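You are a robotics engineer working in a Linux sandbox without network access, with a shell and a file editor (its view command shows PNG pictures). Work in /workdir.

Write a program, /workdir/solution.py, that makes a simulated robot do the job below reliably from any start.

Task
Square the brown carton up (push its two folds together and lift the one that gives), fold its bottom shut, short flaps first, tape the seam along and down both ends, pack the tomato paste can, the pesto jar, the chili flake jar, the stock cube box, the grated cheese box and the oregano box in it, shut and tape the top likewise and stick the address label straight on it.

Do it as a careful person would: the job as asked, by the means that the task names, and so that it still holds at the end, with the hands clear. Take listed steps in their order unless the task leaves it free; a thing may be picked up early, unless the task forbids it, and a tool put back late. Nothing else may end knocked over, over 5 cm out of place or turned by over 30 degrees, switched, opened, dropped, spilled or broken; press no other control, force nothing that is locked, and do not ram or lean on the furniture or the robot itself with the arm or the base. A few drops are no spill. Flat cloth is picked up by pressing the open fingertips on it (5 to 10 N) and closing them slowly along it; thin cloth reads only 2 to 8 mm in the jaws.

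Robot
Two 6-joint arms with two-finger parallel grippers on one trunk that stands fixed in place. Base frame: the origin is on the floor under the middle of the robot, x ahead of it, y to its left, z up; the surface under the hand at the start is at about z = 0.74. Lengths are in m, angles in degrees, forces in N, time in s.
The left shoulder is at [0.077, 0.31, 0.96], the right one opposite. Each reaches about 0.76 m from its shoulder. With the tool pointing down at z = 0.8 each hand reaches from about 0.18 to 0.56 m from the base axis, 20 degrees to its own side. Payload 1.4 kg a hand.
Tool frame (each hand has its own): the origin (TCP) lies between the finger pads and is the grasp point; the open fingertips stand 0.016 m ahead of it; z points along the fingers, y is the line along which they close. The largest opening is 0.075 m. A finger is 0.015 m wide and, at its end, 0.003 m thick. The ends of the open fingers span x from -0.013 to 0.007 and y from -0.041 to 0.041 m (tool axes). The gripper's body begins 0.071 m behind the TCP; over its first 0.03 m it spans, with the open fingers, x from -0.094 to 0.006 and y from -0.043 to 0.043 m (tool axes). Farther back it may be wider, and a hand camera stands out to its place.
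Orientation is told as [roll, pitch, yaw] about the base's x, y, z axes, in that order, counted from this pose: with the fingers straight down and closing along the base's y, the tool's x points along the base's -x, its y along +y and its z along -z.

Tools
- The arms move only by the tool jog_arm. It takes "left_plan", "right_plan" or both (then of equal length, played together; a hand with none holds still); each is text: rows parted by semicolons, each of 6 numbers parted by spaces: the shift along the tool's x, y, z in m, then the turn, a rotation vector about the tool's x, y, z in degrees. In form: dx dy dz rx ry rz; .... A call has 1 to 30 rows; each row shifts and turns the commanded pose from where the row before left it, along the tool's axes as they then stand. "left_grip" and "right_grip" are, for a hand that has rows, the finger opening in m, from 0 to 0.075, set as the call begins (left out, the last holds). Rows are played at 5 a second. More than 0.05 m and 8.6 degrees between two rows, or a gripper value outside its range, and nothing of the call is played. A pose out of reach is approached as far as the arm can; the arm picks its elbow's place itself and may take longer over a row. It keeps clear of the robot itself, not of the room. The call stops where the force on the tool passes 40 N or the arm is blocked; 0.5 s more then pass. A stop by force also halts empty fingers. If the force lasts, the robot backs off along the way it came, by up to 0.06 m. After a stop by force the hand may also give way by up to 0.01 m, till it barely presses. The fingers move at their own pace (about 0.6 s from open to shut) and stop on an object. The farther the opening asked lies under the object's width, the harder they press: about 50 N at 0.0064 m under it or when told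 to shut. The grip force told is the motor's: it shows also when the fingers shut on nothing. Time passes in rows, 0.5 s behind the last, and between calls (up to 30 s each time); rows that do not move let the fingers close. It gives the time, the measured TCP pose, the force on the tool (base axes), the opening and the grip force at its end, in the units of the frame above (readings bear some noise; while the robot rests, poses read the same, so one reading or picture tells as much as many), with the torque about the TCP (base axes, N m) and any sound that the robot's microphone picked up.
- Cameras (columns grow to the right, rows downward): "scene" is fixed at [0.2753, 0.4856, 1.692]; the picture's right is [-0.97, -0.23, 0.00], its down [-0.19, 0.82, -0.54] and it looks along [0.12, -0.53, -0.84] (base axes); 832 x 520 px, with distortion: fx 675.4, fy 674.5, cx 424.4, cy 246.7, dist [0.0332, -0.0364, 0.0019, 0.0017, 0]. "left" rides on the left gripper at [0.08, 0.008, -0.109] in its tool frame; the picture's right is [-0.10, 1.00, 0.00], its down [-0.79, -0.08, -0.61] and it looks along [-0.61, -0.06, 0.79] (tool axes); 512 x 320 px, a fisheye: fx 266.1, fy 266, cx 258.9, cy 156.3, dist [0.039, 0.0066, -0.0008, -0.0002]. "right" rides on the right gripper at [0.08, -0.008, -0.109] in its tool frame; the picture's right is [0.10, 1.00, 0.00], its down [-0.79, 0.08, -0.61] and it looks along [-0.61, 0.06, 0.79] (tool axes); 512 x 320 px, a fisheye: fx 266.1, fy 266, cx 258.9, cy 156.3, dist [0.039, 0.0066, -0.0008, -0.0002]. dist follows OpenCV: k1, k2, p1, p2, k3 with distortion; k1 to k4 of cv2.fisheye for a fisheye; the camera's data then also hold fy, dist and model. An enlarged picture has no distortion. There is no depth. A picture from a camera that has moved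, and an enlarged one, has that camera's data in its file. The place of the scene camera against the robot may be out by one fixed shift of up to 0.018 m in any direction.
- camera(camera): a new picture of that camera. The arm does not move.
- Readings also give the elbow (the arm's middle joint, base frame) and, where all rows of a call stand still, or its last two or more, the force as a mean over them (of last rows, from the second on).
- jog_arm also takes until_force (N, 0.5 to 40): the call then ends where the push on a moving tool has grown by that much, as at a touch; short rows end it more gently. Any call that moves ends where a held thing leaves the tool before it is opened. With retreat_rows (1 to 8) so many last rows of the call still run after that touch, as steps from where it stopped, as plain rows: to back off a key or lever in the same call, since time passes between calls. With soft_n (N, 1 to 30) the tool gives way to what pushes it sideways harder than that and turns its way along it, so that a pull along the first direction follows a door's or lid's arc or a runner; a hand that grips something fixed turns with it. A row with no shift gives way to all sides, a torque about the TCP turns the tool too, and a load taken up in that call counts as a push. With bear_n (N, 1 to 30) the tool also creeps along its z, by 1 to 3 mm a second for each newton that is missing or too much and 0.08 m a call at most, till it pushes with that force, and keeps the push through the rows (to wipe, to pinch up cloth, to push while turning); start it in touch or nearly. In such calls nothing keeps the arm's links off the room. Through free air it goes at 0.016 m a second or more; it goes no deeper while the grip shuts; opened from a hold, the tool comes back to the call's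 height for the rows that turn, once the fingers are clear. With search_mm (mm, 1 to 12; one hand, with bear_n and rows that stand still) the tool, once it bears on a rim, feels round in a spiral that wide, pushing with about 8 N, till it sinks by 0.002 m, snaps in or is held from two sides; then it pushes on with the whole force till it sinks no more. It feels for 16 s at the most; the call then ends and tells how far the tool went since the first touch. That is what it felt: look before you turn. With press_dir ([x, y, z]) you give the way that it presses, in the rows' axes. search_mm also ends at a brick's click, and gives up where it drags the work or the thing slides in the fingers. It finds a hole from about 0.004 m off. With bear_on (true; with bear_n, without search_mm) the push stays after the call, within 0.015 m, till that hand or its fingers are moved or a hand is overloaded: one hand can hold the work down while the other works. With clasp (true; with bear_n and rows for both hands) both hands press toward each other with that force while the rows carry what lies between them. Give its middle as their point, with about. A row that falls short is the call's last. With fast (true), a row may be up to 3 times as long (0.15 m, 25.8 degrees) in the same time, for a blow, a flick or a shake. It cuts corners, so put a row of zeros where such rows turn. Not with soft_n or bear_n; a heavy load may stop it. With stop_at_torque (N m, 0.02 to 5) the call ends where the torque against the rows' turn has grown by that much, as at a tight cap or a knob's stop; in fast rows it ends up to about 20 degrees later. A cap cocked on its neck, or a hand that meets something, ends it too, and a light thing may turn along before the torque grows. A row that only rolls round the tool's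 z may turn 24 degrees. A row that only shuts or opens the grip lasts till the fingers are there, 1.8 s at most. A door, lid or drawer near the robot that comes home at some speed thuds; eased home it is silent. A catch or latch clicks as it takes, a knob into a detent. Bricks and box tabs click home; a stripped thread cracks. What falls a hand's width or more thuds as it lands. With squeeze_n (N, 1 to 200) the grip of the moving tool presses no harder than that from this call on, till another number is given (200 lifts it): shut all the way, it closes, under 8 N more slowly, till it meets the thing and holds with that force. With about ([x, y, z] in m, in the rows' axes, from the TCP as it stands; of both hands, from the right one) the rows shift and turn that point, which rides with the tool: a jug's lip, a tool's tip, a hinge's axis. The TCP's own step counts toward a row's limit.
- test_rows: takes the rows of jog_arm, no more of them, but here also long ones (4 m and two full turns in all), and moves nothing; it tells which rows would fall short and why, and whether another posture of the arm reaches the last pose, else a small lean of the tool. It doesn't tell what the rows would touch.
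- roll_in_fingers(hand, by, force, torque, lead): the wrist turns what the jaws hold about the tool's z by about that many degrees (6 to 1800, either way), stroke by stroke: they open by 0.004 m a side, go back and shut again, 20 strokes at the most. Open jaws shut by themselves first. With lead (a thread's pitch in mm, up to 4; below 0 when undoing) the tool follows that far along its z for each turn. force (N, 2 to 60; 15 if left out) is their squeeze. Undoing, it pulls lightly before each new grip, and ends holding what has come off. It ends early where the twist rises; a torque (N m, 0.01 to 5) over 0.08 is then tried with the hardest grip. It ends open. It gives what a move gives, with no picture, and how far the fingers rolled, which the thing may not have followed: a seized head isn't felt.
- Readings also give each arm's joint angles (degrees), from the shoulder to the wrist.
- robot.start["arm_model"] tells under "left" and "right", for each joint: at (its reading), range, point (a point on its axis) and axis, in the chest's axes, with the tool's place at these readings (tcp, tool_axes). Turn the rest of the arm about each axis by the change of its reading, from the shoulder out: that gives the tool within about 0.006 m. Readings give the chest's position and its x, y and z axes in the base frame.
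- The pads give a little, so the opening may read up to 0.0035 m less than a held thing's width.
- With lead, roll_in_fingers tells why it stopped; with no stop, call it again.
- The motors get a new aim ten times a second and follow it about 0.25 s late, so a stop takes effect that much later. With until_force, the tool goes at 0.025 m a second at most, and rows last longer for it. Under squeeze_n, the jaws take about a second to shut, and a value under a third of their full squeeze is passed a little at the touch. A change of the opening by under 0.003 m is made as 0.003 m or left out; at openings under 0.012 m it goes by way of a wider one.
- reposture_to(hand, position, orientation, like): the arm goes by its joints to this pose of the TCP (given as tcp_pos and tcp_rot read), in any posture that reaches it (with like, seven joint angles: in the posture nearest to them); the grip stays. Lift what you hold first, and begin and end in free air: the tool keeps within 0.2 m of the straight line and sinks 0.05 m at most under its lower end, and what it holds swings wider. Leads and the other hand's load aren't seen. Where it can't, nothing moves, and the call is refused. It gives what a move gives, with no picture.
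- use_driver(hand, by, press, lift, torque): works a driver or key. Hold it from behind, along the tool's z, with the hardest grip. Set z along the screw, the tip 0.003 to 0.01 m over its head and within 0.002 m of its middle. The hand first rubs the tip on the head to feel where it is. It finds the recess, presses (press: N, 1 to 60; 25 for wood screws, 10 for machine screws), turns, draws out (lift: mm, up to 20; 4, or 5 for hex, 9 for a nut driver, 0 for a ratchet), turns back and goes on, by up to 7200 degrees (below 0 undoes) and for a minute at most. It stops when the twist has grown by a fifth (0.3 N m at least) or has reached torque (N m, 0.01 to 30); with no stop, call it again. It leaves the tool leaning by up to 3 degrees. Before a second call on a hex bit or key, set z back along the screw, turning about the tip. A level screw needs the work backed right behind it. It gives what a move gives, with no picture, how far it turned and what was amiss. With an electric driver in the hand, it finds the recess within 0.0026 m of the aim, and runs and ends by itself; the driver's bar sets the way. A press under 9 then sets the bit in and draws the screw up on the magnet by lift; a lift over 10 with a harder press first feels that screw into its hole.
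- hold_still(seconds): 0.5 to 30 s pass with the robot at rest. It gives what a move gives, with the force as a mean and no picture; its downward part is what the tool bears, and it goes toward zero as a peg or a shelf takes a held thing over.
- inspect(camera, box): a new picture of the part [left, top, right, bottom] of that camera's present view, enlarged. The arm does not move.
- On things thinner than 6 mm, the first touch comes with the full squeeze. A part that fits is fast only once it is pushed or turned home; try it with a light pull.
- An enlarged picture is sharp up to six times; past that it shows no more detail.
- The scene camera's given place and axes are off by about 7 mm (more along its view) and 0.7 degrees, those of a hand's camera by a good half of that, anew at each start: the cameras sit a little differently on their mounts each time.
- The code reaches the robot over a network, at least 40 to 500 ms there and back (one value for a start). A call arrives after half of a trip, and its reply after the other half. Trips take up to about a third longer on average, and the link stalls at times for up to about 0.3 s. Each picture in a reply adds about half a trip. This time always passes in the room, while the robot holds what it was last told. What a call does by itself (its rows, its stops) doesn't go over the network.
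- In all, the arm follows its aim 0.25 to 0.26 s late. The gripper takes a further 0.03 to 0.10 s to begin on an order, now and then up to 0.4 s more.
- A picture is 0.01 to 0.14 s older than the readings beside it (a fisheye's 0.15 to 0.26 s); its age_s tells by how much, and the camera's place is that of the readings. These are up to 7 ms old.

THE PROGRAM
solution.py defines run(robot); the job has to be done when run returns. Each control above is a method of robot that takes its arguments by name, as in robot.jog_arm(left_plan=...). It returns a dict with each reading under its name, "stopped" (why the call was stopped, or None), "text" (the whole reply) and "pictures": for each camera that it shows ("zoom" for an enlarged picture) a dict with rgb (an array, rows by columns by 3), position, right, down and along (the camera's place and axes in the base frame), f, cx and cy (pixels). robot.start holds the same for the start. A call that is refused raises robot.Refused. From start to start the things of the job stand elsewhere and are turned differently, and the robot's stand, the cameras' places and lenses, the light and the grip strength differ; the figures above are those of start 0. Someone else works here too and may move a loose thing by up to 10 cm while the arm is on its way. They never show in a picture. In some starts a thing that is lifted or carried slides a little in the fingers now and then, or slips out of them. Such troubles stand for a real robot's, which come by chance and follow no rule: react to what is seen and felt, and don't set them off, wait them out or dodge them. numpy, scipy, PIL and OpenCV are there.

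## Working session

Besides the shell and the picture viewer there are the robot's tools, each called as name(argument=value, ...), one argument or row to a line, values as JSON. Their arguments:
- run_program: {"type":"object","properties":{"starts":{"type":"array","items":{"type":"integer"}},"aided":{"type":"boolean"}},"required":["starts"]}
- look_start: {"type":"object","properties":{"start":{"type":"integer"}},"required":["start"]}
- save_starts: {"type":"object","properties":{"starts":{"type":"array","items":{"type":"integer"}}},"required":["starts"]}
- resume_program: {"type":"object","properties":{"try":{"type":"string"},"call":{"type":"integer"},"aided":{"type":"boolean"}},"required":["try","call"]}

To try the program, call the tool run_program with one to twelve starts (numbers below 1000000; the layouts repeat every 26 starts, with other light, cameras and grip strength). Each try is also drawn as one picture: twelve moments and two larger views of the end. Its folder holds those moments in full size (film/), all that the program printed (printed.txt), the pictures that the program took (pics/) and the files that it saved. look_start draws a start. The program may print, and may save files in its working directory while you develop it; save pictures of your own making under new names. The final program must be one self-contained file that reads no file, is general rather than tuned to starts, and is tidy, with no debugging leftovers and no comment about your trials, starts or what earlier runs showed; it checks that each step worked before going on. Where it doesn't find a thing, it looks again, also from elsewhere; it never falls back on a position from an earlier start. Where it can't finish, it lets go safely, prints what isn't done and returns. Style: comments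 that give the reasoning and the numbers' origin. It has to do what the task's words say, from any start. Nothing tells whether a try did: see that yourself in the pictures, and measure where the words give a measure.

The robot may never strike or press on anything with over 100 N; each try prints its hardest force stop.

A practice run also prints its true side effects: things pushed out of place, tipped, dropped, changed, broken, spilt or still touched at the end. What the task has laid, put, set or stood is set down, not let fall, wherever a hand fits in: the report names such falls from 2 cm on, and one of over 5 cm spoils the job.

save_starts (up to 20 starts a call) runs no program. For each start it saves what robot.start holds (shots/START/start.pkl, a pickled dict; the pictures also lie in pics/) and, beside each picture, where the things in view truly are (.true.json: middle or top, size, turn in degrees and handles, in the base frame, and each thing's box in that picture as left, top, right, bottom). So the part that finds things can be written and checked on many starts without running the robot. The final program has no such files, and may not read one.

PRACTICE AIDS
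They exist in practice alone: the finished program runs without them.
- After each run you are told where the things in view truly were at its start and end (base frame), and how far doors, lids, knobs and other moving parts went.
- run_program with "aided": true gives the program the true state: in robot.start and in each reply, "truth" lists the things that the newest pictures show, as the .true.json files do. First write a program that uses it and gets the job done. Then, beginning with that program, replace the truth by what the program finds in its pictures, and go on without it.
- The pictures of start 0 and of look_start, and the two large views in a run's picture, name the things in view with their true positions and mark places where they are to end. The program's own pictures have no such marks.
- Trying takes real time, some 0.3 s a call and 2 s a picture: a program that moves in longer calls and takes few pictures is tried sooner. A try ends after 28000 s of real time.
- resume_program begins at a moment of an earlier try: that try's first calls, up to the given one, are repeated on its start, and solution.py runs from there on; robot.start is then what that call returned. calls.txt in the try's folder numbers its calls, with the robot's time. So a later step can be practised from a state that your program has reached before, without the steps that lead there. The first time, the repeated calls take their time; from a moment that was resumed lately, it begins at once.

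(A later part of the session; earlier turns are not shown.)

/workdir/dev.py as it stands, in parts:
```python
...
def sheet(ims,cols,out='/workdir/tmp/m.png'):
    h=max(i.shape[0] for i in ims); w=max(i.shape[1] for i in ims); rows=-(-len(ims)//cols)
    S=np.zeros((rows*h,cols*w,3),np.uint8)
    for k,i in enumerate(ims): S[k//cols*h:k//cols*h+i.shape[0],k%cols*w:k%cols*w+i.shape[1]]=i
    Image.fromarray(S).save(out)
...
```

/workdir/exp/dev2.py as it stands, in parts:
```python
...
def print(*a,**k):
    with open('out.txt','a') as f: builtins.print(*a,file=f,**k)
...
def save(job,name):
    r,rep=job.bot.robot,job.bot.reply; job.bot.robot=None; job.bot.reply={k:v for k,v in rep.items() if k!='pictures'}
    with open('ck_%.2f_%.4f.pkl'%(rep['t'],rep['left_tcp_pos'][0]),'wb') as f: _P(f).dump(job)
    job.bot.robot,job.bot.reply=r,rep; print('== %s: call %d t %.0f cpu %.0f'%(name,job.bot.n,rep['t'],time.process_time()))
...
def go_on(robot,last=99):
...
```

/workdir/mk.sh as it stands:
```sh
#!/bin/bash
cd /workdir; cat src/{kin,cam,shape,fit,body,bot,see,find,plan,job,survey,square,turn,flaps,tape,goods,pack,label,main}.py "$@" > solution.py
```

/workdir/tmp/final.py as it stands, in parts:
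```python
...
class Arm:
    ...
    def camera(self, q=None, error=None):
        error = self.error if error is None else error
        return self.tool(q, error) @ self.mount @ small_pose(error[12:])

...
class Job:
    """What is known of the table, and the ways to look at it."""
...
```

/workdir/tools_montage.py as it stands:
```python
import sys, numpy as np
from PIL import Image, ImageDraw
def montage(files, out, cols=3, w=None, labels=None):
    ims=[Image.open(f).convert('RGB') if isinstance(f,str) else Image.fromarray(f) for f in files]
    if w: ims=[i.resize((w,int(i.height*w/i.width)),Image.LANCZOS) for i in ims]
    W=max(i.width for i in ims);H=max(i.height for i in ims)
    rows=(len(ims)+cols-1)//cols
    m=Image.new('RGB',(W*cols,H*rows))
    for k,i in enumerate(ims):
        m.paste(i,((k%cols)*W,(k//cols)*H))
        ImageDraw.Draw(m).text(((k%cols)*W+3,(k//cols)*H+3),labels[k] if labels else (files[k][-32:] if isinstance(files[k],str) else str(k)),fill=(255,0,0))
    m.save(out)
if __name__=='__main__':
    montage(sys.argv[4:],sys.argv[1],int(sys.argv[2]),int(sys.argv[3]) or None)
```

View /workdir/tmp/m.png

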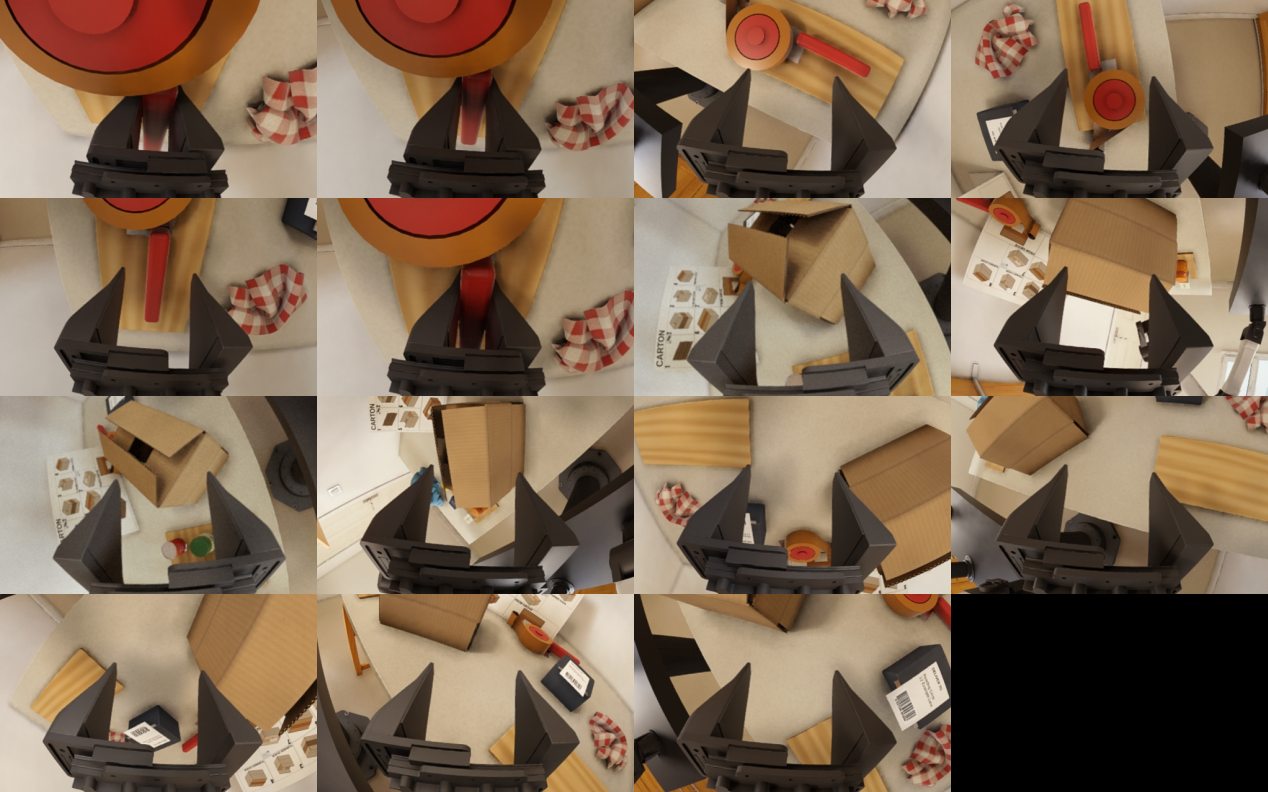

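```bash
cd /workdir && cat > solution.py <<'EOF'
def run(robot):
    s=robot.start
    print(s['text'][:1500])
    for c in ('scene','left','right'):
        r=robot.camera(camera=c)
        print(c,[(t['name'],t.get('centre'),t.get('turn')) for t in r.get('truth',[]) if 'gun' in t['name'] or 'back wall' in t['name']])
EOF
```

```text
(no output)
```

resume_program(
  try="137_start319",
  call=212,
  aided=true,
)

```text
start 319: the program ran to its end; ended at 441 s after 3 calls; force stops 1, the hardest at 40 N; side effects: parcel back bottom is still touched; parcel front bottom is still touched; picture: runs/138_start319/film.png
truly, at the start (base frame, m): brown carton middle [0.451, -0.115, 0.742], turned -85.0 degrees; tomato paste can middle [0.545, 0.136, 0.78], turned 83.0 degrees; brown carton inside top [0.407, -0.119, 0.828], turned -85.0 degrees; pesto jar middle [0.447, 0.14, 0.782], turned 88.0 degrees; chili flake jar middle [0.349, 0.143, 0.784], turned 93.0 degrees; stock cube box middle [0.548, 0.236, 0.764], turned 87.0 degrees; grated cheese box middle [0.45, 0.24, 0.778], turned 92.0 degrees; oregano box middle [0.352, 0.243, 0.774], turned 86.0 degrees; address label middle [0.608, -0.493, 0.815], turned -89.0 degrees; brown carton front bottom flap middle [0.357, -0.123, 0.742], turned to 0.0 degrees (shut 90.0, open 0.0); brown carton left bottom flap middle [0.358, -0.088, 0.749], turned to 0.0 degrees (shut 90.0, open 0.0); brown carton back bottom flap middle [0.373, -0.293, 0.752], turned to 0.0 degrees (shut 90.0, open 0.0); brown carton left wall middle [0.448, -0.08, 0.749], turned to 2.0 degrees (shut 90.0, open 0.0); brown carton back wall middle [0.467, -0.284, 0.752], turned to 178.0 degrees (shut 90.0, open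 0.0); brown carton left top flap middle [0.537, -0.072, 0.749], turned to 0.0 degrees (shut 90.0, open 0.0); brown carton front top flap middle [0.544, -0.106, 0.742], turned to 0.0 degrees (shut 90.0, open 0.0)
truly, at the end (base frame, m): tomato paste can middle [0.545, 0.136, 0.78], turned 83.0 degrees; brown carton inside top [0.454, -0.118, 0.921], turned -53.0 degrees; pesto jar middle [0.447, 0.14, 0.782], turned 88.0 degrees; chili flake jar middle [0.349, 0.143, 0.784], turned 93.0 degrees; stock cube box middle [0.548, 0.236, 0.764], turned 87.0 degrees; grated cheese box middle [0.45, 0.24, 0.778], turned 92.0 degrees; oregano box middle [0.352, 0.243, 0.774], turned 86.0 degrees; address label middle [0.608, -0.493, 0.815], turned -89.0 degrees; brown carton front bottom flap middle [0.419, -0.145, 0.932], turned to 83.5 degrees (shut 90.0, open 0.0); brown carton back bottom flap middle [0.493, -0.097, 0.932], turned to 83.7 degrees (shut 90.0, open 0.0); brown carton left bottom flap middle [0.408, -0.059, 0.924], turned to 89.6 degrees (shut 90.0, open 0.0); brown carton right bottom flap middle [0.505, -0.183, 0.924], turned to 89.6 degrees (shut 90.0, open 0.0); brown carton back wall middle [0.527, -0.071, 0.876], turned to 92.3 degrees (shut 90.0, open 0.0); brown carton left wall middle [0.383, -0.024, 0.876], turned to 87.7 degrees (shut 90.0, open 0.0); brown carton right wall middle [0.53, -0.218, 0.876], turned to 87.7 degrees (shut 90.0, open 0.0); brown carton front top flap middle [0.385, -0.17, 0.783], turned to 0.7 degrees (shut 90.0, open 0.0)
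truly, parts that move: brown carton front bottom flap turns from 90 (shut) to 0 (open) degrees: 0 at the start, 0 to 90.3 on the way, 83.5 at the end; brown carton left bottom flap turns from 90 (shut) to 0 (open) degrees: 0 at the start, -0.4 to 145 on the way, 89.6 at the end; brown carton back bottom flap turns from 90 (shut) to 0 (open) degrees: 0 at the start, 0 to 90.3 on the way, 83.7 at the end; brown carton left wall turns from 90 (shut) to 0 (open) degrees: 2 at the start, 2 to 135.1 on the way, 87.7 at the end; brown carton back wall turns from 90 (shut) to 0 (open) degrees: 178 at the start, 45 to 178 on the way, 92.3 at the end; brown carton left top flap turns from 90 (shut) to 0 (open) degrees: 0 at the start, 0 to 0 on the way, 0 at the end; brown carton front top flap turns from 90 (shut) to 0 (open) degrees: 0 at the start, -1.7 to 2.7 on the way, 0.7 at the end; brown carton back top flap turns from 90 (shut) to 0 (open) degrees: 0 at the start, 0 to 9.3 on the way, 2.1 at the end
t: 439.6
left_tcp_pos: [0.4484, -0.1213, 0.9606]
left_tcp_rot: [1.4, -48.9, -54.4]
left_wrist_force: [0.6, -1.6, 6.9]
left_moment: [0.0, 0.04, 0.0]
left_finger_gap: 0.0751
left_finger_force: 0.1
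left_joint angles: [46.4, 34.7, 0.0, 74.9, 21.6, 85.4, -5.2]
left_elbow: [0.1771, 0.1769, 1.177]
right_tcp_pos: [0.5866, -0.2913, 1.0722]
right_tcp_rot: [134.2, -85.3, -95.8]
right_wrist_force: [0.1, -0.6, -0.8]
right_moment: [-0.03, -0.02, 0.03]
right_finger_gap: 0.0221
right_finger_force: 0.0
right_joint angles: [-13.9, 19.2, 0.0, 110.3, -44.9, 38.0, 7.6]
right_elbow: [0.164, -0.3259, 1.209]
right joints allow a turn about the tool's z of: [110.0, -120.0]
chest position: [-0.0001, -0.0, 0.96]
chest axes: [[1.0, 0.0, 0.0001], [0.0, 1.0, 0.0], [-0.0001, 0.0, 1.0]]
heard: thud
stops so far: 1, the hardest at 40 N
stopped in row 22 (left hand): the force on the tool passed its limit at 40 N (the readings are from after the stop); the commanded pose is now the measured one
scene [('brown carton back wall', [0.527, -0.071, 0.876], None)]
left [('brown carton back wall', [0.527, -0.071, 0.876], None)]
right [('brown carton back wall', [0.527, -0.071, 0.876], None)]
```

```bash
cd /workdir && ls runs/138_start319/pics runs/138_start319/film; export PYTHONPATH=$PYTHONPATH:/workdir && python3 -c "
from dev import *
fs=sorted(glob.glob('/workdir/runs/138_start319/pics/*.png'))[-3:]
print(fs)
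sheet([cv2.resize(np.array(Image.open(f).convert('RGB')),(640,400)) for f in fs],2)"
```

```text
runs/138_start319/film:
00_0s.png
01_29s.png
02_50s.png
03_78s.png
04_104s.png
05_134s.png
06_168s.png
07_210s.png
08_260s.png
09_327s.png
10_388s.png
11_441s.png

runs/138_start319/pics:
251_scene.json
251_scene.png
252_left.json
252_left.png
253_right.json
253_right.png
['/workdir/runs/138_start319/pics/251_scene.png', '/workdir/runs/138_start319/pics/252_left.png', '/workdir/runs/138_start319/pics/253_right.png']
```

View /workdir/tmp/m.png

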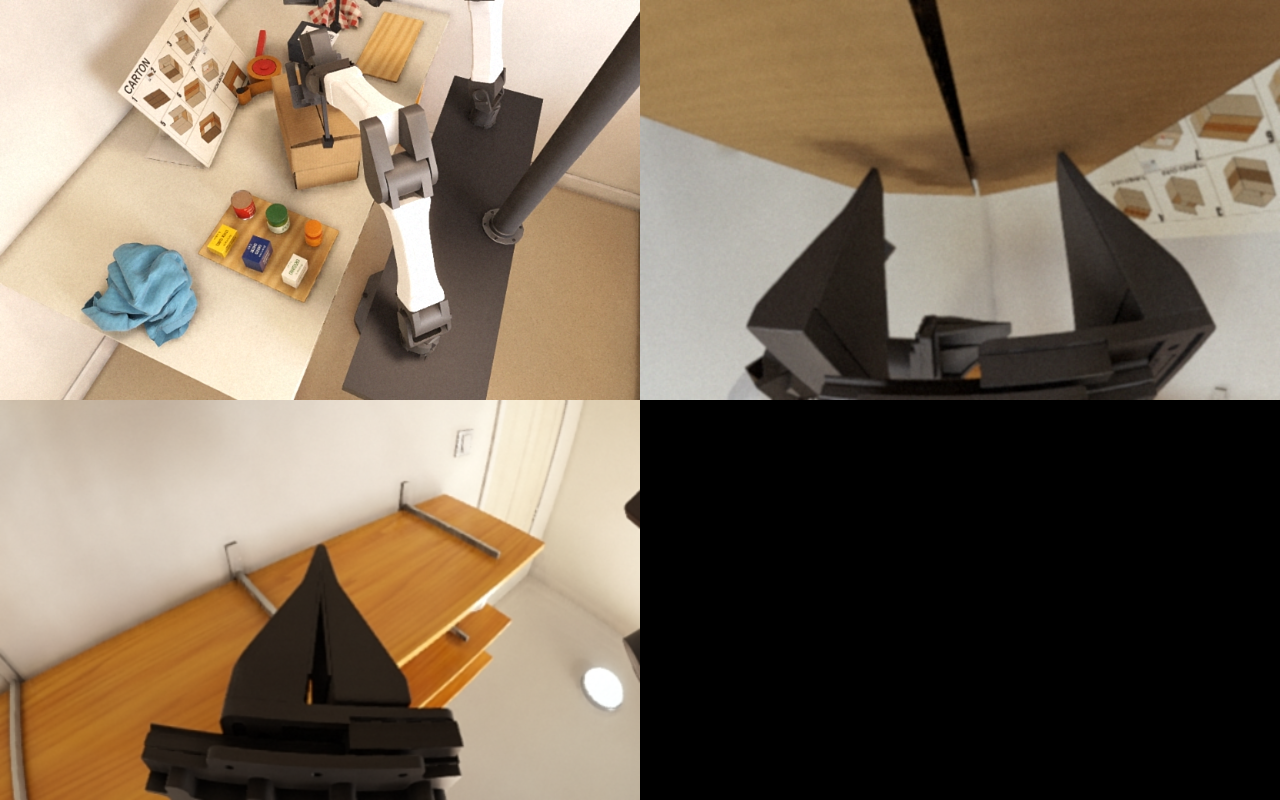

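```bash
cd /workdir && cat > exp/t3.py <<'EOF'
_withdraw=Job.withdraw
def _w(self):
    _withdraw(self)
    if self.gun_fallen and not hasattr(self,'kept'): self.kept=1; save(self,'fallen')
Job.withdraw=_w
@guarded
def run(robot): go_on(robot,6)
EOF
./mk.sh exp/dev2.py exp/t3.py
```

```text
(no output)
```

run_program(
  starts=[319,284],
  aided=true,
)

```text
start 319: the program ran to its end; ended at 588 s after 294 calls; force stops 0; side effects: none; picture: runs/139_start319/film.png
truly, at the start (base frame, m): brown carton middle [0.451, -0.115, 0.742], turned -85.0 degrees; tomato paste can middle [0.545, 0.136, 0.78], turned 83.0 degrees; brown carton inside top [0.407, -0.119, 0.828], turned -85.0 degrees; pesto jar middle [0.447, 0.14, 0.782], turned 88.0 degrees; chili flake jar middle [0.349, 0.143, 0.784], turned 93.0 degrees; stock cube box middle [0.548, 0.236, 0.764], turned 87.0 degrees; grated cheese box middle [0.45, 0.24, 0.778], turned 92.0 degrees; oregano box middle [0.352, 0.243, 0.774], turned 86.0 degrees; address label middle [0.608, -0.493, 0.815], turned -89.0 degrees; brown carton front bottom flap middle [0.357, -0.123, 0.742], turned to 0.0 degrees (shut 90.0, open 0.0); brown carton left bottom flap middle [0.358, -0.088, 0.749], turned to 0.0 degrees (shut 90.0, open 0.0); brown carton back bottom flap middle [0.373, -0.293, 0.752], turned to 0.0 degrees (shut 90.0, open 0.0); brown carton left wall middle [0.448, -0.08, 0.749], turned to 2.0 degrees (shut 90.0, open 0.0); brown carton back wall middle [0.467, -0.284, 0.752], turned to 178.0 degrees (shut 90.0, open 0.0); brown carton left top flap middle [0.537, -0.072, 0.749], turned to 0.0 degrees (shut 90.0, open 0.0); brown carton front top flap middle [0.544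, -0.106, 0.742], turned to 0.0 degrees (shut 90.0, open 0.0)
truly, at the end (base frame, m): brown carton middle [0.396, -0.176, 0.876], turned -52.0 degrees; tomato paste can middle [0.545, 0.136, 0.78], turned 83.0 degrees; brown carton inside top [0.464, -0.123, 0.921], turned -52.0 degrees; pesto jar middle [0.447, 0.14, 0.782], turned 88.0 degrees; chili flake jar middle [0.349, 0.143, 0.784], turned 93.0 degrees; stock cube box middle [0.548, 0.236, 0.764], turned 87.0 degrees; grated cheese box middle [0.45, 0.24, 0.778], turned 92.0 degrees; oregano box middle [0.352, 0.243, 0.774], turned 86.0 degrees; address label middle [0.608, -0.493, 0.815], turned -89.0 degrees; red tape gun middle [0.397, -0.564, 0.778], turned 89.0 degrees; brown carton front bottom flap middle [0.43, -0.149, 0.927], turned to 90.2 degrees (shut 90.0, open 0.0); brown carton right bottom flap middle [0.515, -0.186, 0.923], turned to 90.0 degrees (shut 90.0, open 0.0); brown carton right wall middle [0.54, -0.221, 0.876], turned to 88.2 degrees (shut 90.0, open 0.0); brown carton front top flap middle [0.396, -0.175, 0.783], turned to 0.6 degrees (shut 90.0, open 0.0); packing board middle [0.403, -0.628, 0.744], turned -90.0 degrees; brown carton left bottom flap middle [0.417, -0.063, 0.923], turned to 90.5 degrees (shut 90.0, open 0.0)
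truly, parts that move: brown carton front bottom flap turns from 90 (shut) to 0 (open) degrees: 0 at the start, 0 to 90.3 on the way, 90.2 at the end; brown carton left bottom flap turns from 90 (shut) to 0 (open) degrees: 0 at the start, -0.4 to 149.7 on the way, 90.5 at the end; brown carton back bottom flap turns from 90 (shut) to 0 (open) degrees: 0 at the start, 0 to 90.3 on the way, 90.2 at the end; brown carton left wall turns from 90 (shut) to 0 (open) degrees: 2 at the start, 2 to 135.1 on the way, 88.2 at the end; brown carton back wall turns from 90 (shut) to 0 (open) degrees: 178 at the start, 45 to 178 on the way, 91.8 at the end; brown carton left top flap turns from 90 (shut) to 0 (open) degrees: 0 at the start, 0 to 0 on the way, 0 at the end; brown carton front top flap turns from 90 (shut) to 0 (open) degrees: 0 at the start, 0 to 1.9 on the way, 0.6 at the end; brown carton back top flap turns from 90 (shut) to 0 (open) degrees: 0 at the start, 0 to 0 on the way, 0 at the end

start 284: the program ran to its end; ended at 561 s after 286 calls; force stops 0; side effects: none; picture: runs/139_start284/film.png
truly, at the start (base frame, m): brown carton middle [0.39, 0.01, 0.742], turned -90.0 degrees; tomato paste can middle [0.317, 0.31, 0.78], turned -95.0 degrees; brown carton inside top [0.345, 0.01, 0.828], turned -90.0 degrees; pesto jar middle [0.415, 0.31, 0.782], turned -90.0 degrees; chili flake jar middle [0.513, 0.31, 0.784], turned -85.0 degrees; stock cube box middle [0.317, 0.21, 0.764], turned -91.0 degrees; grated cheese box middle [0.415, 0.21, 0.778], turned -86.0 degrees; oregano box middle [0.513, 0.21, 0.774], turned -92.0 degrees; address label middle [0.504, -0.395, 0.815], turned -90.0 degrees; brown carton back bottom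 flap middle [0.296, -0.16, 0.752], turned to 0.0 degrees (shut 90.0, open 0.0); goods board middle [0.415, 0.26, 0.744], turned -90.0 degrees; brown carton front bottom flap middle [0.296, 0.01, 0.742], turned to 0.0 degrees (shut 90.0, open 0.0); brown carton left bottom flap middle [0.3, 0.045, 0.749], turned to 0.0 degrees (shut 90.0, open 0.0); brown carton back wall middle [0.39, -0.16, 0.752], turned to 178.0 degrees (shut 90.0, open 0.0); brown carton left wall middle [0.39, 0.045, 0.749], turned to 2.0 degrees (shut 90.0, open 0.0); brown carton left top flap middle [0.48, 0.045, 0.749], turned to 0.0 degrees (shut 90.0, open 0.0)
truly, at the end (base frame, m): brown carton middle [0.376, -0.175, 0.876], turned -57.0 degrees; tomato paste can middle [0.317, 0.31, 0.78], turned -95.0 degrees; brown carton inside top [0.448, -0.127, 0.921], turned -57.0 degrees; pesto jar middle [0.415, 0.31, 0.782], turned -90.0 degrees; chili flake jar middle [0.513, 0.31, 0.784], turned -85.0 degrees; stock cube box middle [0.317, 0.21, 0.764], turned -91.0 degrees; grated cheese box middle [0.415, 0.21, 0.778], turned -86.0 degrees; oregano box middle [0.513, 0.21, 0.774], turned -92.0 degrees; address label middle [0.504, -0.395, 0.815], turned -90.0 degrees; red tape gun middle [0.321, -0.487, 0.778], turned 90.0 degrees; brown carton front bottom flap middle [0.412, -0.151, 0.927], turned to 90.2 degrees (shut 90.0, open 0.0); packing board middle [0.32, -0.485, 0.744], turned -90.0 degrees; brown carton right bottom flap middle [0.49, -0.192, 0.923], turned to 90.0 degrees (shut 90.0, open 0.0); brown carton right wall middle [0.515, -0.227, 0.876], turned to 91.2 degrees (shut 90.0, open 0.0); label feeder middle [0.53, -0.395, 0.777], turned -90.0 degrees; goods board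 middle [0.415, 0.26, 0.744], turned -90.0 degrees
truly, parts that move: brown carton back bottom flap turns from 90 (shut) to 0 (open) degrees: 0 at the start, 0 to 90.3 on the way, 90.2 at the end; brown carton front bottom flap turns from 90 (shut) to 0 (open) degrees: 0 at the start, 0 to 90.3 on the way, 90.2 at the end; brown carton left bottom flap turns from 90 (shut) to 0 (open) degrees: 0 at the start, -1.1 to 146.1 on the way, 90 at the end; brown carton back wall turns from 90 (shut) to 0 (open) degrees: 178 at the start, 45 to 178 on the way, 88.8 at the end; brown carton left wall turns from 90 (shut) to 0 (open) degrees: 2 at the start, 2 to 135 on the way, 91.2 at the end; brown carton left top flap turns from 90 (shut) to 0 (open) degrees: 0 at the start, 0 to 0 on the way, 0 at the end; brown carton right bottom flap turns from 90 (shut) to 0 (open) degrees: -0 at the start, -0 to 147 on the way, 90 at the end; brown carton right wall turns from 90 (shut) to 0 (open) degrees: 2 at the start, 2 to 135 on the way, 91.2 at the end
```

```bash
cd /workdir && cat src/plan.py src/body.py; grep -n "^def \|^class \|^[A-Z_, ]* = " src/kin.py src/cam.py src/shape.py src/fit.py src/see.py | cut -c1-170; cat runs/139_start319/out.txt | cut -c1-260 | tail -22
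```

```text
class Touch:
    """One moment of a fingertip's push: where, which way, the force, and how the things stand then."""

    def __init__(self, point, push, force, boxes, turn=np.eye(3)):
        self.point, self.push, self.force = np.asarray(point, float), unit(push), np.asarray(force, float)
        self.boxes, self.turn, self.avoid = boxes, turn, None


TIP_CORNERS = vec([0.007, 0.003, 0.016], [0.007, -0.003, 0.016], [-0.005, 0.003, 0.016], [-0.005, -0.003, 0.016])
# The corners of the rail plate, the back of the motor and the camera.
OUTERMOST = np.array([(x, y, -0.067, 0.013) for x in (-0.083, -0.005) for y in (-0.03, 0.03)] + [PALM[34], PALM[-1]])


def key_at(point, R, at, force=NO_FORCE, firm=NO_FORCE):
    return Key(pose(point - R @ at, R), force, at, firm)


def fingertip_keys(arm, touches, obstacles, follow=(0.0,), slant=(0, 90), near=0.012, firm=NO_FORCE, suits=None):
    """Keys for the shut fingertips along the touches, and how good they are (1 is ample, under 0 fails).

    The hand may turn by a share (one of `follow`) of what the touched thing turns.  Of all orientations
    the one is taken that keeps farthest from joint limits, obstacles and the rest of the touched thing.
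    The fingers stand at an angle within `slant` to the push, and `suits` may further rate the way that they point.
    """
    probes = [touches[i] for i in sorted(set(np.rint(np.linspace(0, len(touches) - 1, 6)).astype(int)))]
    turns = {(t, share): from_rotvec(share * rotvec(t.turn)) for t in touches for share in follow}

    def keys(R, share, some):
        frames = [turns[t, share] @ R for t in some]
        at = TIP_CORNERS[np.argmax(TIP_CORNERS @ sum(F.T @ t.push for F, t in zip(frames, some)))]
        return [key_at(t.point, F, at, t.force, firm) for F, t in zip(frames, some)]

    def posture(T, touch):
        fingers = np.clip(T[..., :3, 2], -1, 1)
        angle = np.degrees(np.arccos(np.minimum(fingers @ touch.push, 1)))
        rates = [joint_margin(inverse(arm.hand, T)) / 14, 1 + (angle - slant[0]) / 10, 1 + (slant[1] - angle) / 20]
        return np.min(rates + ([suits(fingers)] if suits else []), 0)

    def fit(balls, touch):
        """The hand has to fit in a cone that stands on the contact, with a fifth of the distance to spare."""
        away = np.linalg.norm(balls[:, :3] - touch.point, axis=1)
        spare = np.where(away > near, distances(balls, touch.boxes) / np.minimum(away + 1e-9, 0.1) / 0.2, 2)
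        return np.minimum(spare, (distances(balls, obstacles) - 0.004) / 0.02)

    def merit(R, share, floor):
        worst = 2.0
        for key, touch in zip(keys(R, share, probes), probes):
            balls = arm.balls(key.T, 0.0)
            worst = min(worst, posture(key.T, touch), fit(balls[len(LINKS):], touch).min(),
                        clearance(balls[:len(LINKS)], touch.boxes + obstacles) / 0.03,
                        2.0 if touch.avoid is None else (apart(balls, touch.avoid) - 0.012) / 0.02)
            if worst <= floor:
                return worst
            worst = min(worst, arm.margin(key) / 10)
            if touch in (touches[0], touches[-1]):
                worst = min(worst, arm.margin(eased(key, -0.02 * touch.push)) / 5)      # on the way there and back
        return worst

    # All orientations are first sifted at once by the joints and by the hand's outermost points.
    pool = ORIENTATIONS[ORIENTATIONS[:, :, 2] @ probes[len(probes) // 2].push > 0.1]
    shares = np.arange(len(pool)) % len(follow)
    bound = np.full(len(pool), 2.0)
    for touch in probes:
        live = np.nonzero(bound > -0.5)[0]
        R = np.array([turns[touch, share] for share in follow])[shares[live]] @ pool[live]
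        T = poses(touch.point - R @ TIP, R)
        bound[live] = np.minimum(bound[live], posture(T, touch))
        T, live = T[bound[live] > -0.5], live[bound[live] > -0.5]
        places = (OUTERMOST[:, :3] @ T[:, :3, :3].transpose(0, 2, 1) + T[:, None, :3, 3]).reshape(-1, 3)
        balls = np.column_stack([places, np.tile(OUTERMOST[:, 3], len(live))])
        bound[live] = np.minimum(bound[live], fit(balls, touch).reshape(-1, len(OUTERMOST)).min(1))
    best = (-1.0, pool[0], follow[0])
    for i in np.argsort(-bound)[:400]:
        if bound[i] > best[0]:
            best = max(best, (merit(pool[i], follow[shares[i]], best[0]), pool[i], follow[shares[i]]), key=first)
    for spread in np.linspace(9, 1.5, 70 if best[0] > -0.6 else 0):
        R = from_rotvec(CHANCE.normal(size=3) * spread) @ best[1]
        best = max(best, (merit(R, best[2], best[0]), R, best[2]), key=first)
    return keys(*best[1:], touches), best[0]


def eased(key, shift=NO_FORCE):
    """The key without its force, and shifted."""
    return Key(shifted(key.T, shift), NO_FORCE, key.at)


def crowding(balls, solids):
    """Grows steeply as the balls near any of the solids: by 1 for each that they touch."""
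    return np.exp(-np.maximum(gaps(balls, solids).min(1), -0.03) / 0.006).sum()


def strain(arm, T):
    """Likewise for the joint limits."""
    return 2 * math.exp(-max(arm.margin(T), -30) / 4)


def least(cost, limits):
    """The step within the limits (either way) that costs least."""
    limits = np.asarray(limits, float)
    return limits * minimize(lambda u: math.log(cost(u * limits) + 0.01 * (1 + u @ u)), np.zeros(len(limits)),
                             method='L-BFGS-B', bounds=[(-1, 1)] * len(limits),
                             options={'maxiter': 6, 'maxls': 4, 'ftol': 0.003, 'eps': 0.02}).x


def way_up(arm, T, gap, load, solids, rise, slant=0.0):
    """Poses from T upward, 0.02 m apart, each swerving and turning a little to where there is most room.

    With a slant of 1 the way leads back along the fingers.
    """
    way, drift = [T], -0.02 * slant * T[:2, 2] / max(-T[2, 2], 0.7)
    while way[-1][2, 3] < T[2, 3] + rise:
        def step(x):
            return pose(way[-1][:3, 3] + (*(x[:2] + drift), 0.02), from_rotvec(x[2:]) @ way[-1][:3, :3])

        way.append(step(least(lambda x: crowding(arm_balls(arm.hand, step(x), gap, load), solids) + strain(arm, step(x)),
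                              (0.01, 0.01, 6, 6, 6))))
    return way


OPEN = 0.075
TIP = vec(0.001, 0, 0.016)          # middle of the fingertips' end edge, tool frame


def finger_balls():
    """One finger as small balls (x, y outward from its pad, z, radius), measured on enlarged pictures."""
    balls = []
    for z in (0.0145, 0.008, 0.0, -0.008, -0.016, -0.024, -0.032, -0.04, -0.048):
        rear = np.interp(-z, (-0.016, 0.015, 0.03, 0.042), (-0.005, -0.04, -0.06, -0.095))
        thick = np.interp(-z, (-0.016, 0.045), (0.003, 0.024))
        for x in np.linspace(0.007, rear, int((0.007 - rear) / 0.009) + 2):
            radius = thick * np.interp(x, (rear, 0.007), (0.6, 1)) / 2
            balls.append((np.clip(x, rear + radius, 0.007 - radius), radius, z, radius))
    return np.array(balls)


FINGER = finger_balls()
# Rail plate, motor, the camera's stalk and the camera (tool frame).
PALM = np.array([(x, y, -0.067, 0.013) for x in np.linspace(-0.083, -0.005, 6) for y in np.linspace(-0.03, 0.03, 5)]
                + [(-0.044, 0, z, 0.032) for z in np.arange(-0.1, -0.17, -0.015)]
                + [(x, 0, -0.125, 0.007) for x in np.arange(-0.005, 0.07, 0.01)]
                + [(0.08, 0, -0.115, 0.019)])
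# Link number, place in the zero posture (y from the arm's plane) and radius; last the wrist motor's flat end.
LINKS = np.array([(1, 0.08, 0, 1.05, 0.05), (1, 0.08, 0, 1.14, 0.05), (2, 0.08, 0, 1.224, 0.055), (2, 0.14, 0, 1.28, 0.045),
                  (2, 0.2, 0, 1.284, 0.042), (2, 0.26, 0, 1.284, 0.042), (3, 0.325, 0, 1.284, 0.048),
                  (3, 0.36, 0, 1.32, 0.035),
                  (4, 0.399, 0, 1.284, 0.036), (3, 0.399, 0, 1.325, 0.032), (3, 0.399, 0, 1.345, 0.032)]
                 + [(3, *(rot(Z, a) @ vec(0.021, 0, 0) + (0.399, 0, 1.365)), 0.012) for a in range(0, 360, 45)])


@functools.lru_cache(64)
def hand_balls(gap):
    fingers = [FINGER * [1, s, 1, 1] + [0, s * gap / 2, 0, 0] for s in (-1, 1)]
    return np.vstack(fingers + [PALM])


def link_balls(hand, frames):
    return np.column_stack([each_moved(frames[LINKS[:, 0].astype(int)], LINKS[:, 1:4] + 0.3 * SIDE[hand] * Y), LINKS[:, 4]])


def arm_balls(hand, T, gap, load=None):
    """The arm with its tool at T as balls in the base frame; load is what it holds, in the tool frame."""
    riding = hand_balls(gap) if load is None else np.vstack([hand_balls(gap), load])
    return np.vstack([link_balls(hand, link_frames(hand, inverse(hand, T))[0]), carried(riding, T)])


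def box(centre, size, yaw=0.0):
    return pose(centre, rot(Z, yaw)), np.asarray(size, float) / 2


def gaps(balls, solids):
    """Distance of each ball (columns) from each solid (rows); negative where they overlap.

    A solid is (pose, half sizes): a box, or with no second size a cylinder about its z.
    """
    frames, half = np.array([T for T, _ in solids]), np.array([h for _, h in solids])
    d = np.abs((balls[None, :, :3] - frames[:, None, :3, 3]) @ frames[:, :3, :3])
    turned_ones = half[:, 1] == 0
    d[turned_ones, :, 0] = np.hypot(d[turned_ones, :, 0], d[turned_ones, :, 1])
    d[turned_ones, :, 1] = -1
    d -= half[:, None]
    outside = np.maximum(d, 0)
    inside = np.minimum(np.maximum(np.maximum(d[..., 0], d[..., 1]), d[..., 2]), 0)
    return np.sqrt(np.einsum('sbi,sbi->sb', outside, outside)) + inside - balls[:, 3]


def distances(balls, solids):
    return gaps(balls, solids).min(0)


def clearance(balls, solids):
    return gaps(balls, solids).min()


def skin(solid):
    """A solid's upright sides as balls without size."""
    T, half = solid
    ring = np.array([rot(Z, a)[:2, 0] for a in range(0, 360, 15)])
    ring = ring * half[0] if half[1] == 0 else ring / np.abs(ring).max(1, keepdims=True) * half[:2]
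    return np.array([(*apply(T, (*p, z)), 0.0) for p in ring for z in (-half[2], 0, half[2])])


def carried(balls, T):
    return np.column_stack([apply(T, balls[:, :3]), balls[:, 3]])


def apart(a, b):
    """Least distance between two sets of balls."""
    return (cdist(a[:, :3], b[:, :3]) - a[:, 3:] - b[:, 3]).min()


# The robot's shelf and the posts that its arms stand on, each with the margin that the robot itself keeps.
SHELF = box((-0.03, 0, 0.829), (0.396, 0.856, 0.078))
POSTS = [(pose((0.06, 0.3 * s, 0.935)), vec(0.072, 0, 0.076)) for s in SIDE.values()]


def body_room(balls):
    """How much nearer to its own body the robot would let an arm come."""
    return min(clearance(balls[2:], [SHELF]), clearance(balls[6:], POSTS), apart(balls[len(LINKS):], balls[:3]))
src/kin.py:23:X, Y, Z = np.eye(3)
src/kin.py:24:DOWN = np.diag([-1.0, 1.0, -1.0])      # tool axes with the fingers straight down
src/kin.py:25:HANDS = ('left', 'right')
src/kin.py:26:LEFT, RIGHT = HANDS
src/kin.py:27:SIDE = {LEFT: 1.0, RIGHT: -1.0}
src/kin.py:28:OTHER = {LEFT: RIGHT, RIGHT: LEFT}
src/kin.py:29:CHANCE = np.random.default_rng(0)     # for all searches by chance, so that a second one goes other ways
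src/kin.py:30:ORIENTATIONS = Rotation.random(16000, random_state=0).as_matrix()
src/kin.py:33:def vec(*a):
src/kin.py:37:def first(items):
src/kin.py:41:def unit(v):
src/kin.py:46:def rot(axis, deg):
src/kin.py:50:def rotvec(R):
src/kin.py:54:def from_rotvec(v):
src/kin.py:58:def wrap(deg, period=360.0):
src/kin.py:62:def pose(p, R=None):
src/kin.py:63:    T = np.eye(4)
src/kin.py:70:def poses(places, rotations):
src/kin.py:71:    T = np.tile(np.eye(4), (len(rotations), 1, 1))
src/kin.py:76:def inv(T):
src/kin.py:80:def apply(T, p):
src/kin.py:84:def shifted(T, d):
src/kin.py:88:def turned(T, axis, deg, about):
src/kin.py:89:    R = rot(axis, deg)
src/kin.py:93:def axes(z, x=None, y=None):
src/kin.py:102:def rpy_to_axes(rpy):
src/kin.py:106:def blend(A, B, s):
src/kin.py:112:Q_ZERO = vec(0, 0, 90, 0, 90, 0)
src/kin.py:113:Q_LOW = vec(-148, -88, 2, -88, 2, -118)
src/kin.py:114:Q_HIGH = vec(173, 118, 175, 88, 178, 118)
src/kin.py:115:UPPER_ARM, FOREARM, FOREARM_BEND = 0.264, math.hypot(0.245, 0.06), math.atan2(0.06, 0.245)
src/kin.py:116:WRIST_LINK = 0.074
src/kin.py:117:WRIST_IN_TOOL = vec(-0.044, 0, -0.1664)
src/kin.py:118:MASSES = vec(0, 1.4, 1.0, 0.45, 0.4, 0.7)       # of the links, guessed from their sizes
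src/kin.py:119:MASS_CENTRES = vec([0, 0, 0], [0.08, 0, 1.09], [0.2, 0, 1.275], [0.385, 0, 1.3], [0.41, 0, 1.284], [0.47, 0, 1.275])
src/kin.py:123:def joint_lines(hand):
src/kin.py:132:def twists(hand):
src/kin.py:134:    K = np.zeros((6, 4, 4))
src/kin.py:140:def link_frames(hand, q):
src/kin.py:149:def forward(hand, q):
src/kin.py:153:def inverse(hand, T):
src/kin.py:173:def joint_margin(q):
src/kin.py:180:def each_moved(frames, points):
src/kin.py:184:def joint_axes(hand, frames):
src/kin.py:190:def jacobian(hand, q, point):
src/kin.py:196:def weight_torques(hand, q):
src/cam.py:3:class View:
src/shape.py:4:LENGTH, WIDTH, HEIGHT, FLAP, BOARD = 0.24, 0.17, 0.101, 0.085, 0.0035
src/shape.py:5:TABLE = 0.74
src/shape.py:6:HALF = vec(LENGTH / 2 + BOARD, WIDTH / 2 + BOARD, HEIGHT / 2 + BOARD / 2)     # of the shut carton, outside
src/shape.py:7:WALLS = ('front', 'left', 'back', 'right')
src/shape.py:8:LONG, SHORT = WALLS[::2], WALLS[1::2]
src/shape.py:9:BOTTOM, TOP = -1, 1
src/shape.py:10:FLAPS = [(wall, end) for wall in WALLS for end in (BOTTOM, TOP)]
src/shape.py:11:FLAT = 2.3                          # degrees the flat carton's walls stand open by themselves
src/shape.py:12:CORNERS = np.array(list(itertools.product((-1, 1), repeat=3)))
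src/shape.py:15:def carton_panels(T, shear=90.0, flaps=None):
src/shape.py:41:class Carton:
src/shape.py:80:def ray_hits(origin, rays, boxes):
src/shape.py:93:def outline(view, camera, boxes, spacing=0.008):
src/shape.py:125:def placed(boxes, owner, local):
src/shape.py:130:def ring(half, spacing):
src/shape.py:143:def rims(view, camera, solids):
src/shape.py:154:def yaw_of(T):
src/fit.py:3:def card_edge(view, pixels, normals, reach):
src/fit.py:22:def any_edge(view, pixels, normals, reach):
src/fit.py:29:def fit_outline(views, model, x0, sigma, reaches=(40, 12, 5, 3), edge=card_edge, lines=outline, extra=None, start=None):
src/fit.py:48:        J = np.column_stack(columns)
src/fit.py:59:            K = np.column_stack([(extra(x + step) - misfit) * 100 for step in np.diag(sigma * 0.01)])
src/fit.py:64:            H = J.T @ (J * weight[:, None]) / 4 + prior
src/fit.py:72:def peaks(score):
src/fit.py:83:def vote(J, score, here):
src/see.py:3:APEXES = vec([0.007, -0.039, 0.016], [0.007, 0.039, 0.016])     # the open fingers' corners nearest the camera
src/see.py:4:SIGHT = rot(X, 14) @ Z              # a hand camera's line of sight that passes just over the fingertips
src/see.py:7:def lookouts(arm, target, direction, distances, cone):
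src/see.py:9:    R = ORIENTATIONS[ORIENTATIONS @ SIGHT @ unit(direction) > math.cos(math.radians(cone))]
src/see.py:11:    T = poses(target - far * (R @ SIGHT), R) @ inv(arm.mount)
src/see.py:15:def is_free(arm, T, obstacles, avoid):
src/see.py:20:def vantage(arm, points, wanted, direction, distance, obstacles, avoid):
src/see.py:23:    T = lookouts(arm, target, direction, (0.75 * distance, 1.3 * distance), 60)
src/see.py:36:def spread_out(hand, frames, count):
src/see.py:46:class Grid:
src/see.py:78:def white_balance(view):
src/see.py:86:def warmth(colour):
src/see.py:90:def rectangle(x, y, length, width):
src/see.py:94:def find_flat_carton(views):
src/see.py:112:def fingertips(views, guesses):
src/see.py:125:def calibrate(bot, views, place):
src/see.py:173:def place_roughly(views, carton, turn=10):
src/see.py:190:def fit_near(views, start, reaches, give=3.0, flap_give=6.0):
src/see.py:211:def fit_carton(views, guess, *gives):
src/see.py:222:def second_thoughts(views, best):
102 pinch left 2.7 (-0.52,-0.229,-1.49)
108 pinch left 2.4 (-0.326,1.5,-0.498)
113 pinch right 2.7 (-0.453,-1.18,-3.05)
120 LOOK93 131,131,-38,-60 k1 418,-59,1 sh92 2,1,-1,1/2,0,-0,-1 
== 2 stand it bottom up: call 120 t 262 cpu 26
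120 fold (0.418,-0.0593,1.5) 0.453
141 LOOK91 122,122,32 k1 416,-58,1 sh91 2,89,-3,87/3,1,-0,-2 
== 4 fold the short bottom flaps: call 141 t 312 cpu 37
141 fold (0.416,-0.0583,1.39) -0.0402
141 slide (0.459,-0.12,36) 0.773
146 felt {-0.00285 -0.00144}
158 LOOK86 100,100,26 k1 462,-121,36 sh89 1,88,-0,86/1,1,1,-2 
158 fold (0.462,-0.121,36.3) 0.778
181 LOOK86 131,131,16 k1 467,-119,37 sh88 52,88,54,90/-1,-0,1,-2 
== 5 fold the long bottom flaps: call 181 t 390 cpu 42
[tape 76][glance 77 77 d-2,0][glance gun 0 d0,0][tape 75]204 tape (0.467,-0.119,37.1) 1
206 hold (-6.68,4.7,0.299)
[glance 74 74 d0,2][glance gun 0 d0,0][glance gun -1 d0,0][glance gun -1 d0,0][glance gun -1 d0,0]<275 snap>[glance gun -1 d0,0]287 LOOK90 88,88,46 k1 469,-124,38 sh88 90,90,90,90/1,-0,1,-2 
289 tape end 1 (1.01)
292 tape end 1 (0.498)
== 6 tape the bottom: call 293 t 587 cpu 48
END
```

```bash
cd /workdir && sed -n 1,90p src/see.py; sed -n 41,80p src/shape.py; grep -n "^def " src/turn.py src/square.py src/flaps.py src/goods.py src/pack.py src/label.py
```

```text
APEXES = vec([0.007, -0.039, 0.016], [0.007, 0.039, 0.016])     # the open fingers' corners nearest the camera
SIGHT = rot(X, 14) @ Z              # a hand camera's line of sight that passes just over the fingertips


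def lookouts(arm, target, direction, distances, cone):
    """Reachable tool poses that have the target in sight, within `cone` degrees of that direction."""
    R = ORIENTATIONS[ORIENTATIONS @ SIGHT @ unit(direction) > math.cos(math.radians(cone))]
    far = CHANCE.uniform(*distances, (len(R), 1))
    T = poses(target - far * (R @ SIGHT), R) @ inv(arm.mount)
    return T[joint_margin(inverse(arm.hand, T)) > 7]


def is_free(arm, T, obstacles, avoid):
    balls = arm.balls(T, OPEN)
    return clearance(balls, obstacles) > 0.03 and apart(balls, avoid) > 0.05 and arm.margin(T) > 5


def vantage(arm, points, wanted, direction, distance, obstacles, avoid):
    """The free pose that shows most of the wanted points, as nearly along that direction and from that far as can be."""
    target = wanted @ points / wanted.sum()
    T = lookouts(arm, target, direction, (0.75 * distance, 1.3 * distance), 60)
    cameras = T @ arm.mount
    local = (points - cameras[:, None, :3, 3]) @ cameras[:, :3, :3]
    shown = arm.lens.visible(arm.lens.project(local, np.eye(4))) @ wanted / wanted.sum()
    sight = target - cameras[:, :3, 3]
    merit = shown + unit(sight) @ unit(direction) - 0.5 * np.abs(np.linalg.norm(sight, axis=1) / distance - 1)
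    merit -= np.abs(inverse(arm.hand, T) - arm.q).max(1) / 2000
    for i in np.argsort(-merit):
        if is_free(arm, T[i], obstacles, avoid):
            return T[i]
    raise Trouble('the %s hand finds no place to look from' % arm.hand)


def spread_out(hand, frames, count):
    """Those of the poses that differ most in their joint angles, in an order that makes a short way."""
    q = inverse(hand, np.array(frames)) * vec(2, 2, 1.5, 1, 1, 0.6)
    chosen = [int(np.argmin(np.linalg.norm(q - np.median(q, 0), axis=1)))]
    while len(chosen) < min(count, len(frames)):
        chosen.append(int(np.argmax(cdist(q, q[chosen]).min(1))))
    order = min(itertools.permutations(chosen), key=lambda o: np.abs(np.diff(q[list(o)], axis=0)).max(1).sum())
    return [frames[i] for i in order]


class Grid:
    """A level raster over the table, on which pictures are laid as if seen from straight above."""

    def __init__(self, low, high, cell):
        self.cell = cell
        self.xy = np.stack(np.meshgrid(*(np.arange(a, b, cell) for a, b in zip(low, high)), indexing='ij'), -1)

    def lay(self, view, height):
        """The colours at that height, and where the view shows them."""
        points = np.dstack([self.xy, np.full(self.xy.shape[:2], height)])
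        return view.sample(view.project(points), view.smooth), view.shows(points)

    def clear_of(self, solids):
        """Where the middle of another thing may lie, with these standing on the table."""
        spots = np.column_stack([self.xy.reshape(-1, 2), np.tile([TABLE + 0.01, 0], (self.xy.size // 2, 1))])
        return distances(spots, solids).reshape(self.xy.shape[:2]) > 0.012 if solids else True

    def match(self, image, template, angles):
        """Best score and x, y, angle of a template(x, y) laid over the image."""
        half = int(0.26 / self.cell)
        xy = np.stack(np.meshgrid(*[np.arange(-half, half + 1) * self.cell] * 2, indexing='ij'), -1)
        best = (-np.inf, None)
        for angle in angles:
            local = xy @ rot(Z, angle)[:2, :2]
            kernel = template(local[..., 0], local[..., 1]).astype(np.float32)
            score = cv2.filter2D(image.astype(np.float32), -1, kernel / np.abs(kernel).sum(), borderType=cv2.BORDER_CONSTANT)
            i = np.unravel_index(np.argmax(score), score.shape)
            if score[i] > best[0]:
                best = (score[i], vec(*self.xy[i], angle))
        return best


def white_balance(view):
    """Gains that give the table, the palest of what covers much of its plane, the colour that it has on average."""
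    colour, visible = Grid((0.3, -0.65), (0.8, 0.6), 0.01).lay(view, TABLE)
    logs = np.log(colour[visible] + 8)
    red, green, blue = np.median(logs[logs[:, 2] >= np.percentile(logs[:, 2], 70)], 0)
    return np.exp(np.clip((0.08 + green - red, 0, -0.14 + green - blue), -0.25, 0.25))


def warmth(colour):
    return np.log((colour[..., 0] + 8) / (colour[..., 2] + 8))


def rectangle(x, y, length, width):
class Carton:
    """The carton at rest with its middle over x, y, turned by phi from lying along the base's y.

    turns counts quarter turns away from the robot: 0 on its front wall with the bottom towards the robot,
    1 bottom up on its open top flaps, 2 on its back wall, 3 on its shut bottom.
    """

    def __init__(self, place, turns=0, shear=FLAT, flaps=None):
        self.place, self.turns, self.shear, self.flaps = vec(*place), turns % 4, shear, flaps or {}
        self.limp = self.angle('left', BOTTOM) < 45         # nothing keeps it from shearing yet
        self.across, self.along, _ = rot(Z, place[2]).T
        lying = BOARD + WIDTH / 2 * math.sin(math.radians(shear))
        self.middle = vec(*place[:2], TABLE + (lying, HEIGHT / 2 + FLAP, lying, HALF[2])[self.turns])
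        self.T = pose(self.middle, rot(Z, place[2]) @ rot(Y, 90 * turns) @ np.column_stack([Y, Z, X]))

    def panels(self):
        return carton_panels(self.T, self.shear, self.flaps)

    def corners(self):
        return np.vstack([apply(F, half * CORNERS) for F, half in self.panels])

    def at(self, place, turns=0):
        return Carton(place, self.turns + turns, self.shear, self.flaps)

    def sheared(self, shear):
        return Carton(self.place, self.turns, shear, self.flaps)

    def folded(self, walls, end, angle):
        return Carton(self.place, self.turns, self.shear, {**self.flaps, **{(wall, end): angle for wall in walls}})

    def flap(self, wall, end):
        return self.panels[3 * WALLS.index(wall) + (3 + end) // 2]

    def angle(self, wall, end):
        return self.flaps.get((wall, end), 0.0)


def ray_hits(origin, rays, boxes):
src/turn.py:8:def clasp(job, carton, frames, spot, squeeze):
src/turn.py:47:def flap_grip(panels, hand, end, slant, aside):
src/turn.py:54:def drawn_back(key):
src/turn.py:58:def pinch_keys(job, hand, end, moments):
src/turn.py:78:def by_flaps(job, carton, goal):
src/turn.py:133:def first_hold(job, carton):
src/turn.py:138:def slide(job, carton, goal):
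src/turn.py:151:def tumble(job, carton, goal):
src/turn.py:183:def tip_over(job, carton, liked):
src/turn.py:199:def turn_on(job, liked):
src/turn.py:204:def twist_square(job, carton):
src/square.py:8:def shovel(carton, hand, tilt, lean):
src/square.py:13:def fold_key(carton, hand, stance, height=0.0, out=0.0, force=0.0):
src/square.py:34:def crease_key(carton, stance, angle, force=NO_FORCE, lift=0.0):
src/square.py:43:def ease_of(job, hand, keys, gap):
src/square.py:50:def open_carton(job, flat, goal):
src/square.py:136:def overbend(job, carton, stance, seconds):
src/square.py:151:def too_near(place):
src/square.py:156:def opening(job, flat):
src/square.py:168:def drag(job, flat, goal):
src/flaps.py:8:def flap_pushes(carton, wall, end, angles, aside=NO_SHIFT, reach=0.066):
src/flaps.py:21:def flap_keys(job, hand, touches, obstacles=()):
src/flaps.py:26:def before(keys, touches, i=0):
src/flaps.py:30:def let_rise(keys, touches, i):
src/flaps.py:35:def fold(job, carton, walls, end, angle):
src/flaps.py:67:def close_top(job, carton):
src/goods.py:19:def half_of(name):
src/goods.py:23:def toppled(name):
src/goods.py:29:def rolls(name, half):
src/goods.py:33:def looks(name, half, foot):
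src/goods.py:39:def banded(views, name, middles, lids):
src/goods.py:66:def fit_bands(views, name, solid):
src/goods.py:79:def inside_of(solid, points):
src/goods.py:85:def in_carton(job, T):
src/goods.py:89:def contents(job):
src/goods.py:93:def resting(job, T, half):
src/goods.py:100:def locate(job, name, views, low, high, taken):
src/goods.py:137:def find_goods(job, views, low, high):
src/goods.py:151:def look_at_goods(job):
src/goods.py:165:def glance(views, name, solid, reach):
src/pack.py:3:def grip_on(solid, azimuth, lean, offset=0.0, depth=0.005):
src/pack.py:9:def grips_on(solid, leans, offset=0.0, every=180, depth=0.005):
src/pack.py:14:def plain_grips(name):
src/pack.py:23:def grips_to_right(solid):
src/pack.py:29:def slot(carton, name, half, change=(0, 0, 0, 0)):
src/pack.py:39:def width_in(solid, T):
src/pack.py:45:def in_the_way(job, *but):
src/pack.py:51:def best_grip(job, solid, grips, *but):
src/pack.py:65:def gap_for(job, solid, T):
src/pack.py:69:def take(job, name, T):
src/pack.py:97:def put(job, name, solid, T, check=None):
src/pack.py:118:def restage(job, name, grips, wanted, spared=None):
src/pack.py:148:def grip_cost(job, name, grips=None):
src/pack.py:153:def make_room(job, name, wanted):
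src/pack.py:167:def make_ready(job, name, wanted):
src/pack.py:178:def free_slot(job, name, half):
src/pack.py:202:def pack_next(job, carton):
src/pack.py:239:def pack(job, liked):
src/label.py:16:def pinches(edge, way, pitch, twist):
src/label.py:22:def label_place(carton):
src/label.py:28:def label_near(views, edge, reach, angles=(0,)):
src/label.py:35:def peel_label(job, pitch, twist):
src/label.py:47:def stick_label(job, carton):
src/label.py:91:def label_carton(job, liked):
```

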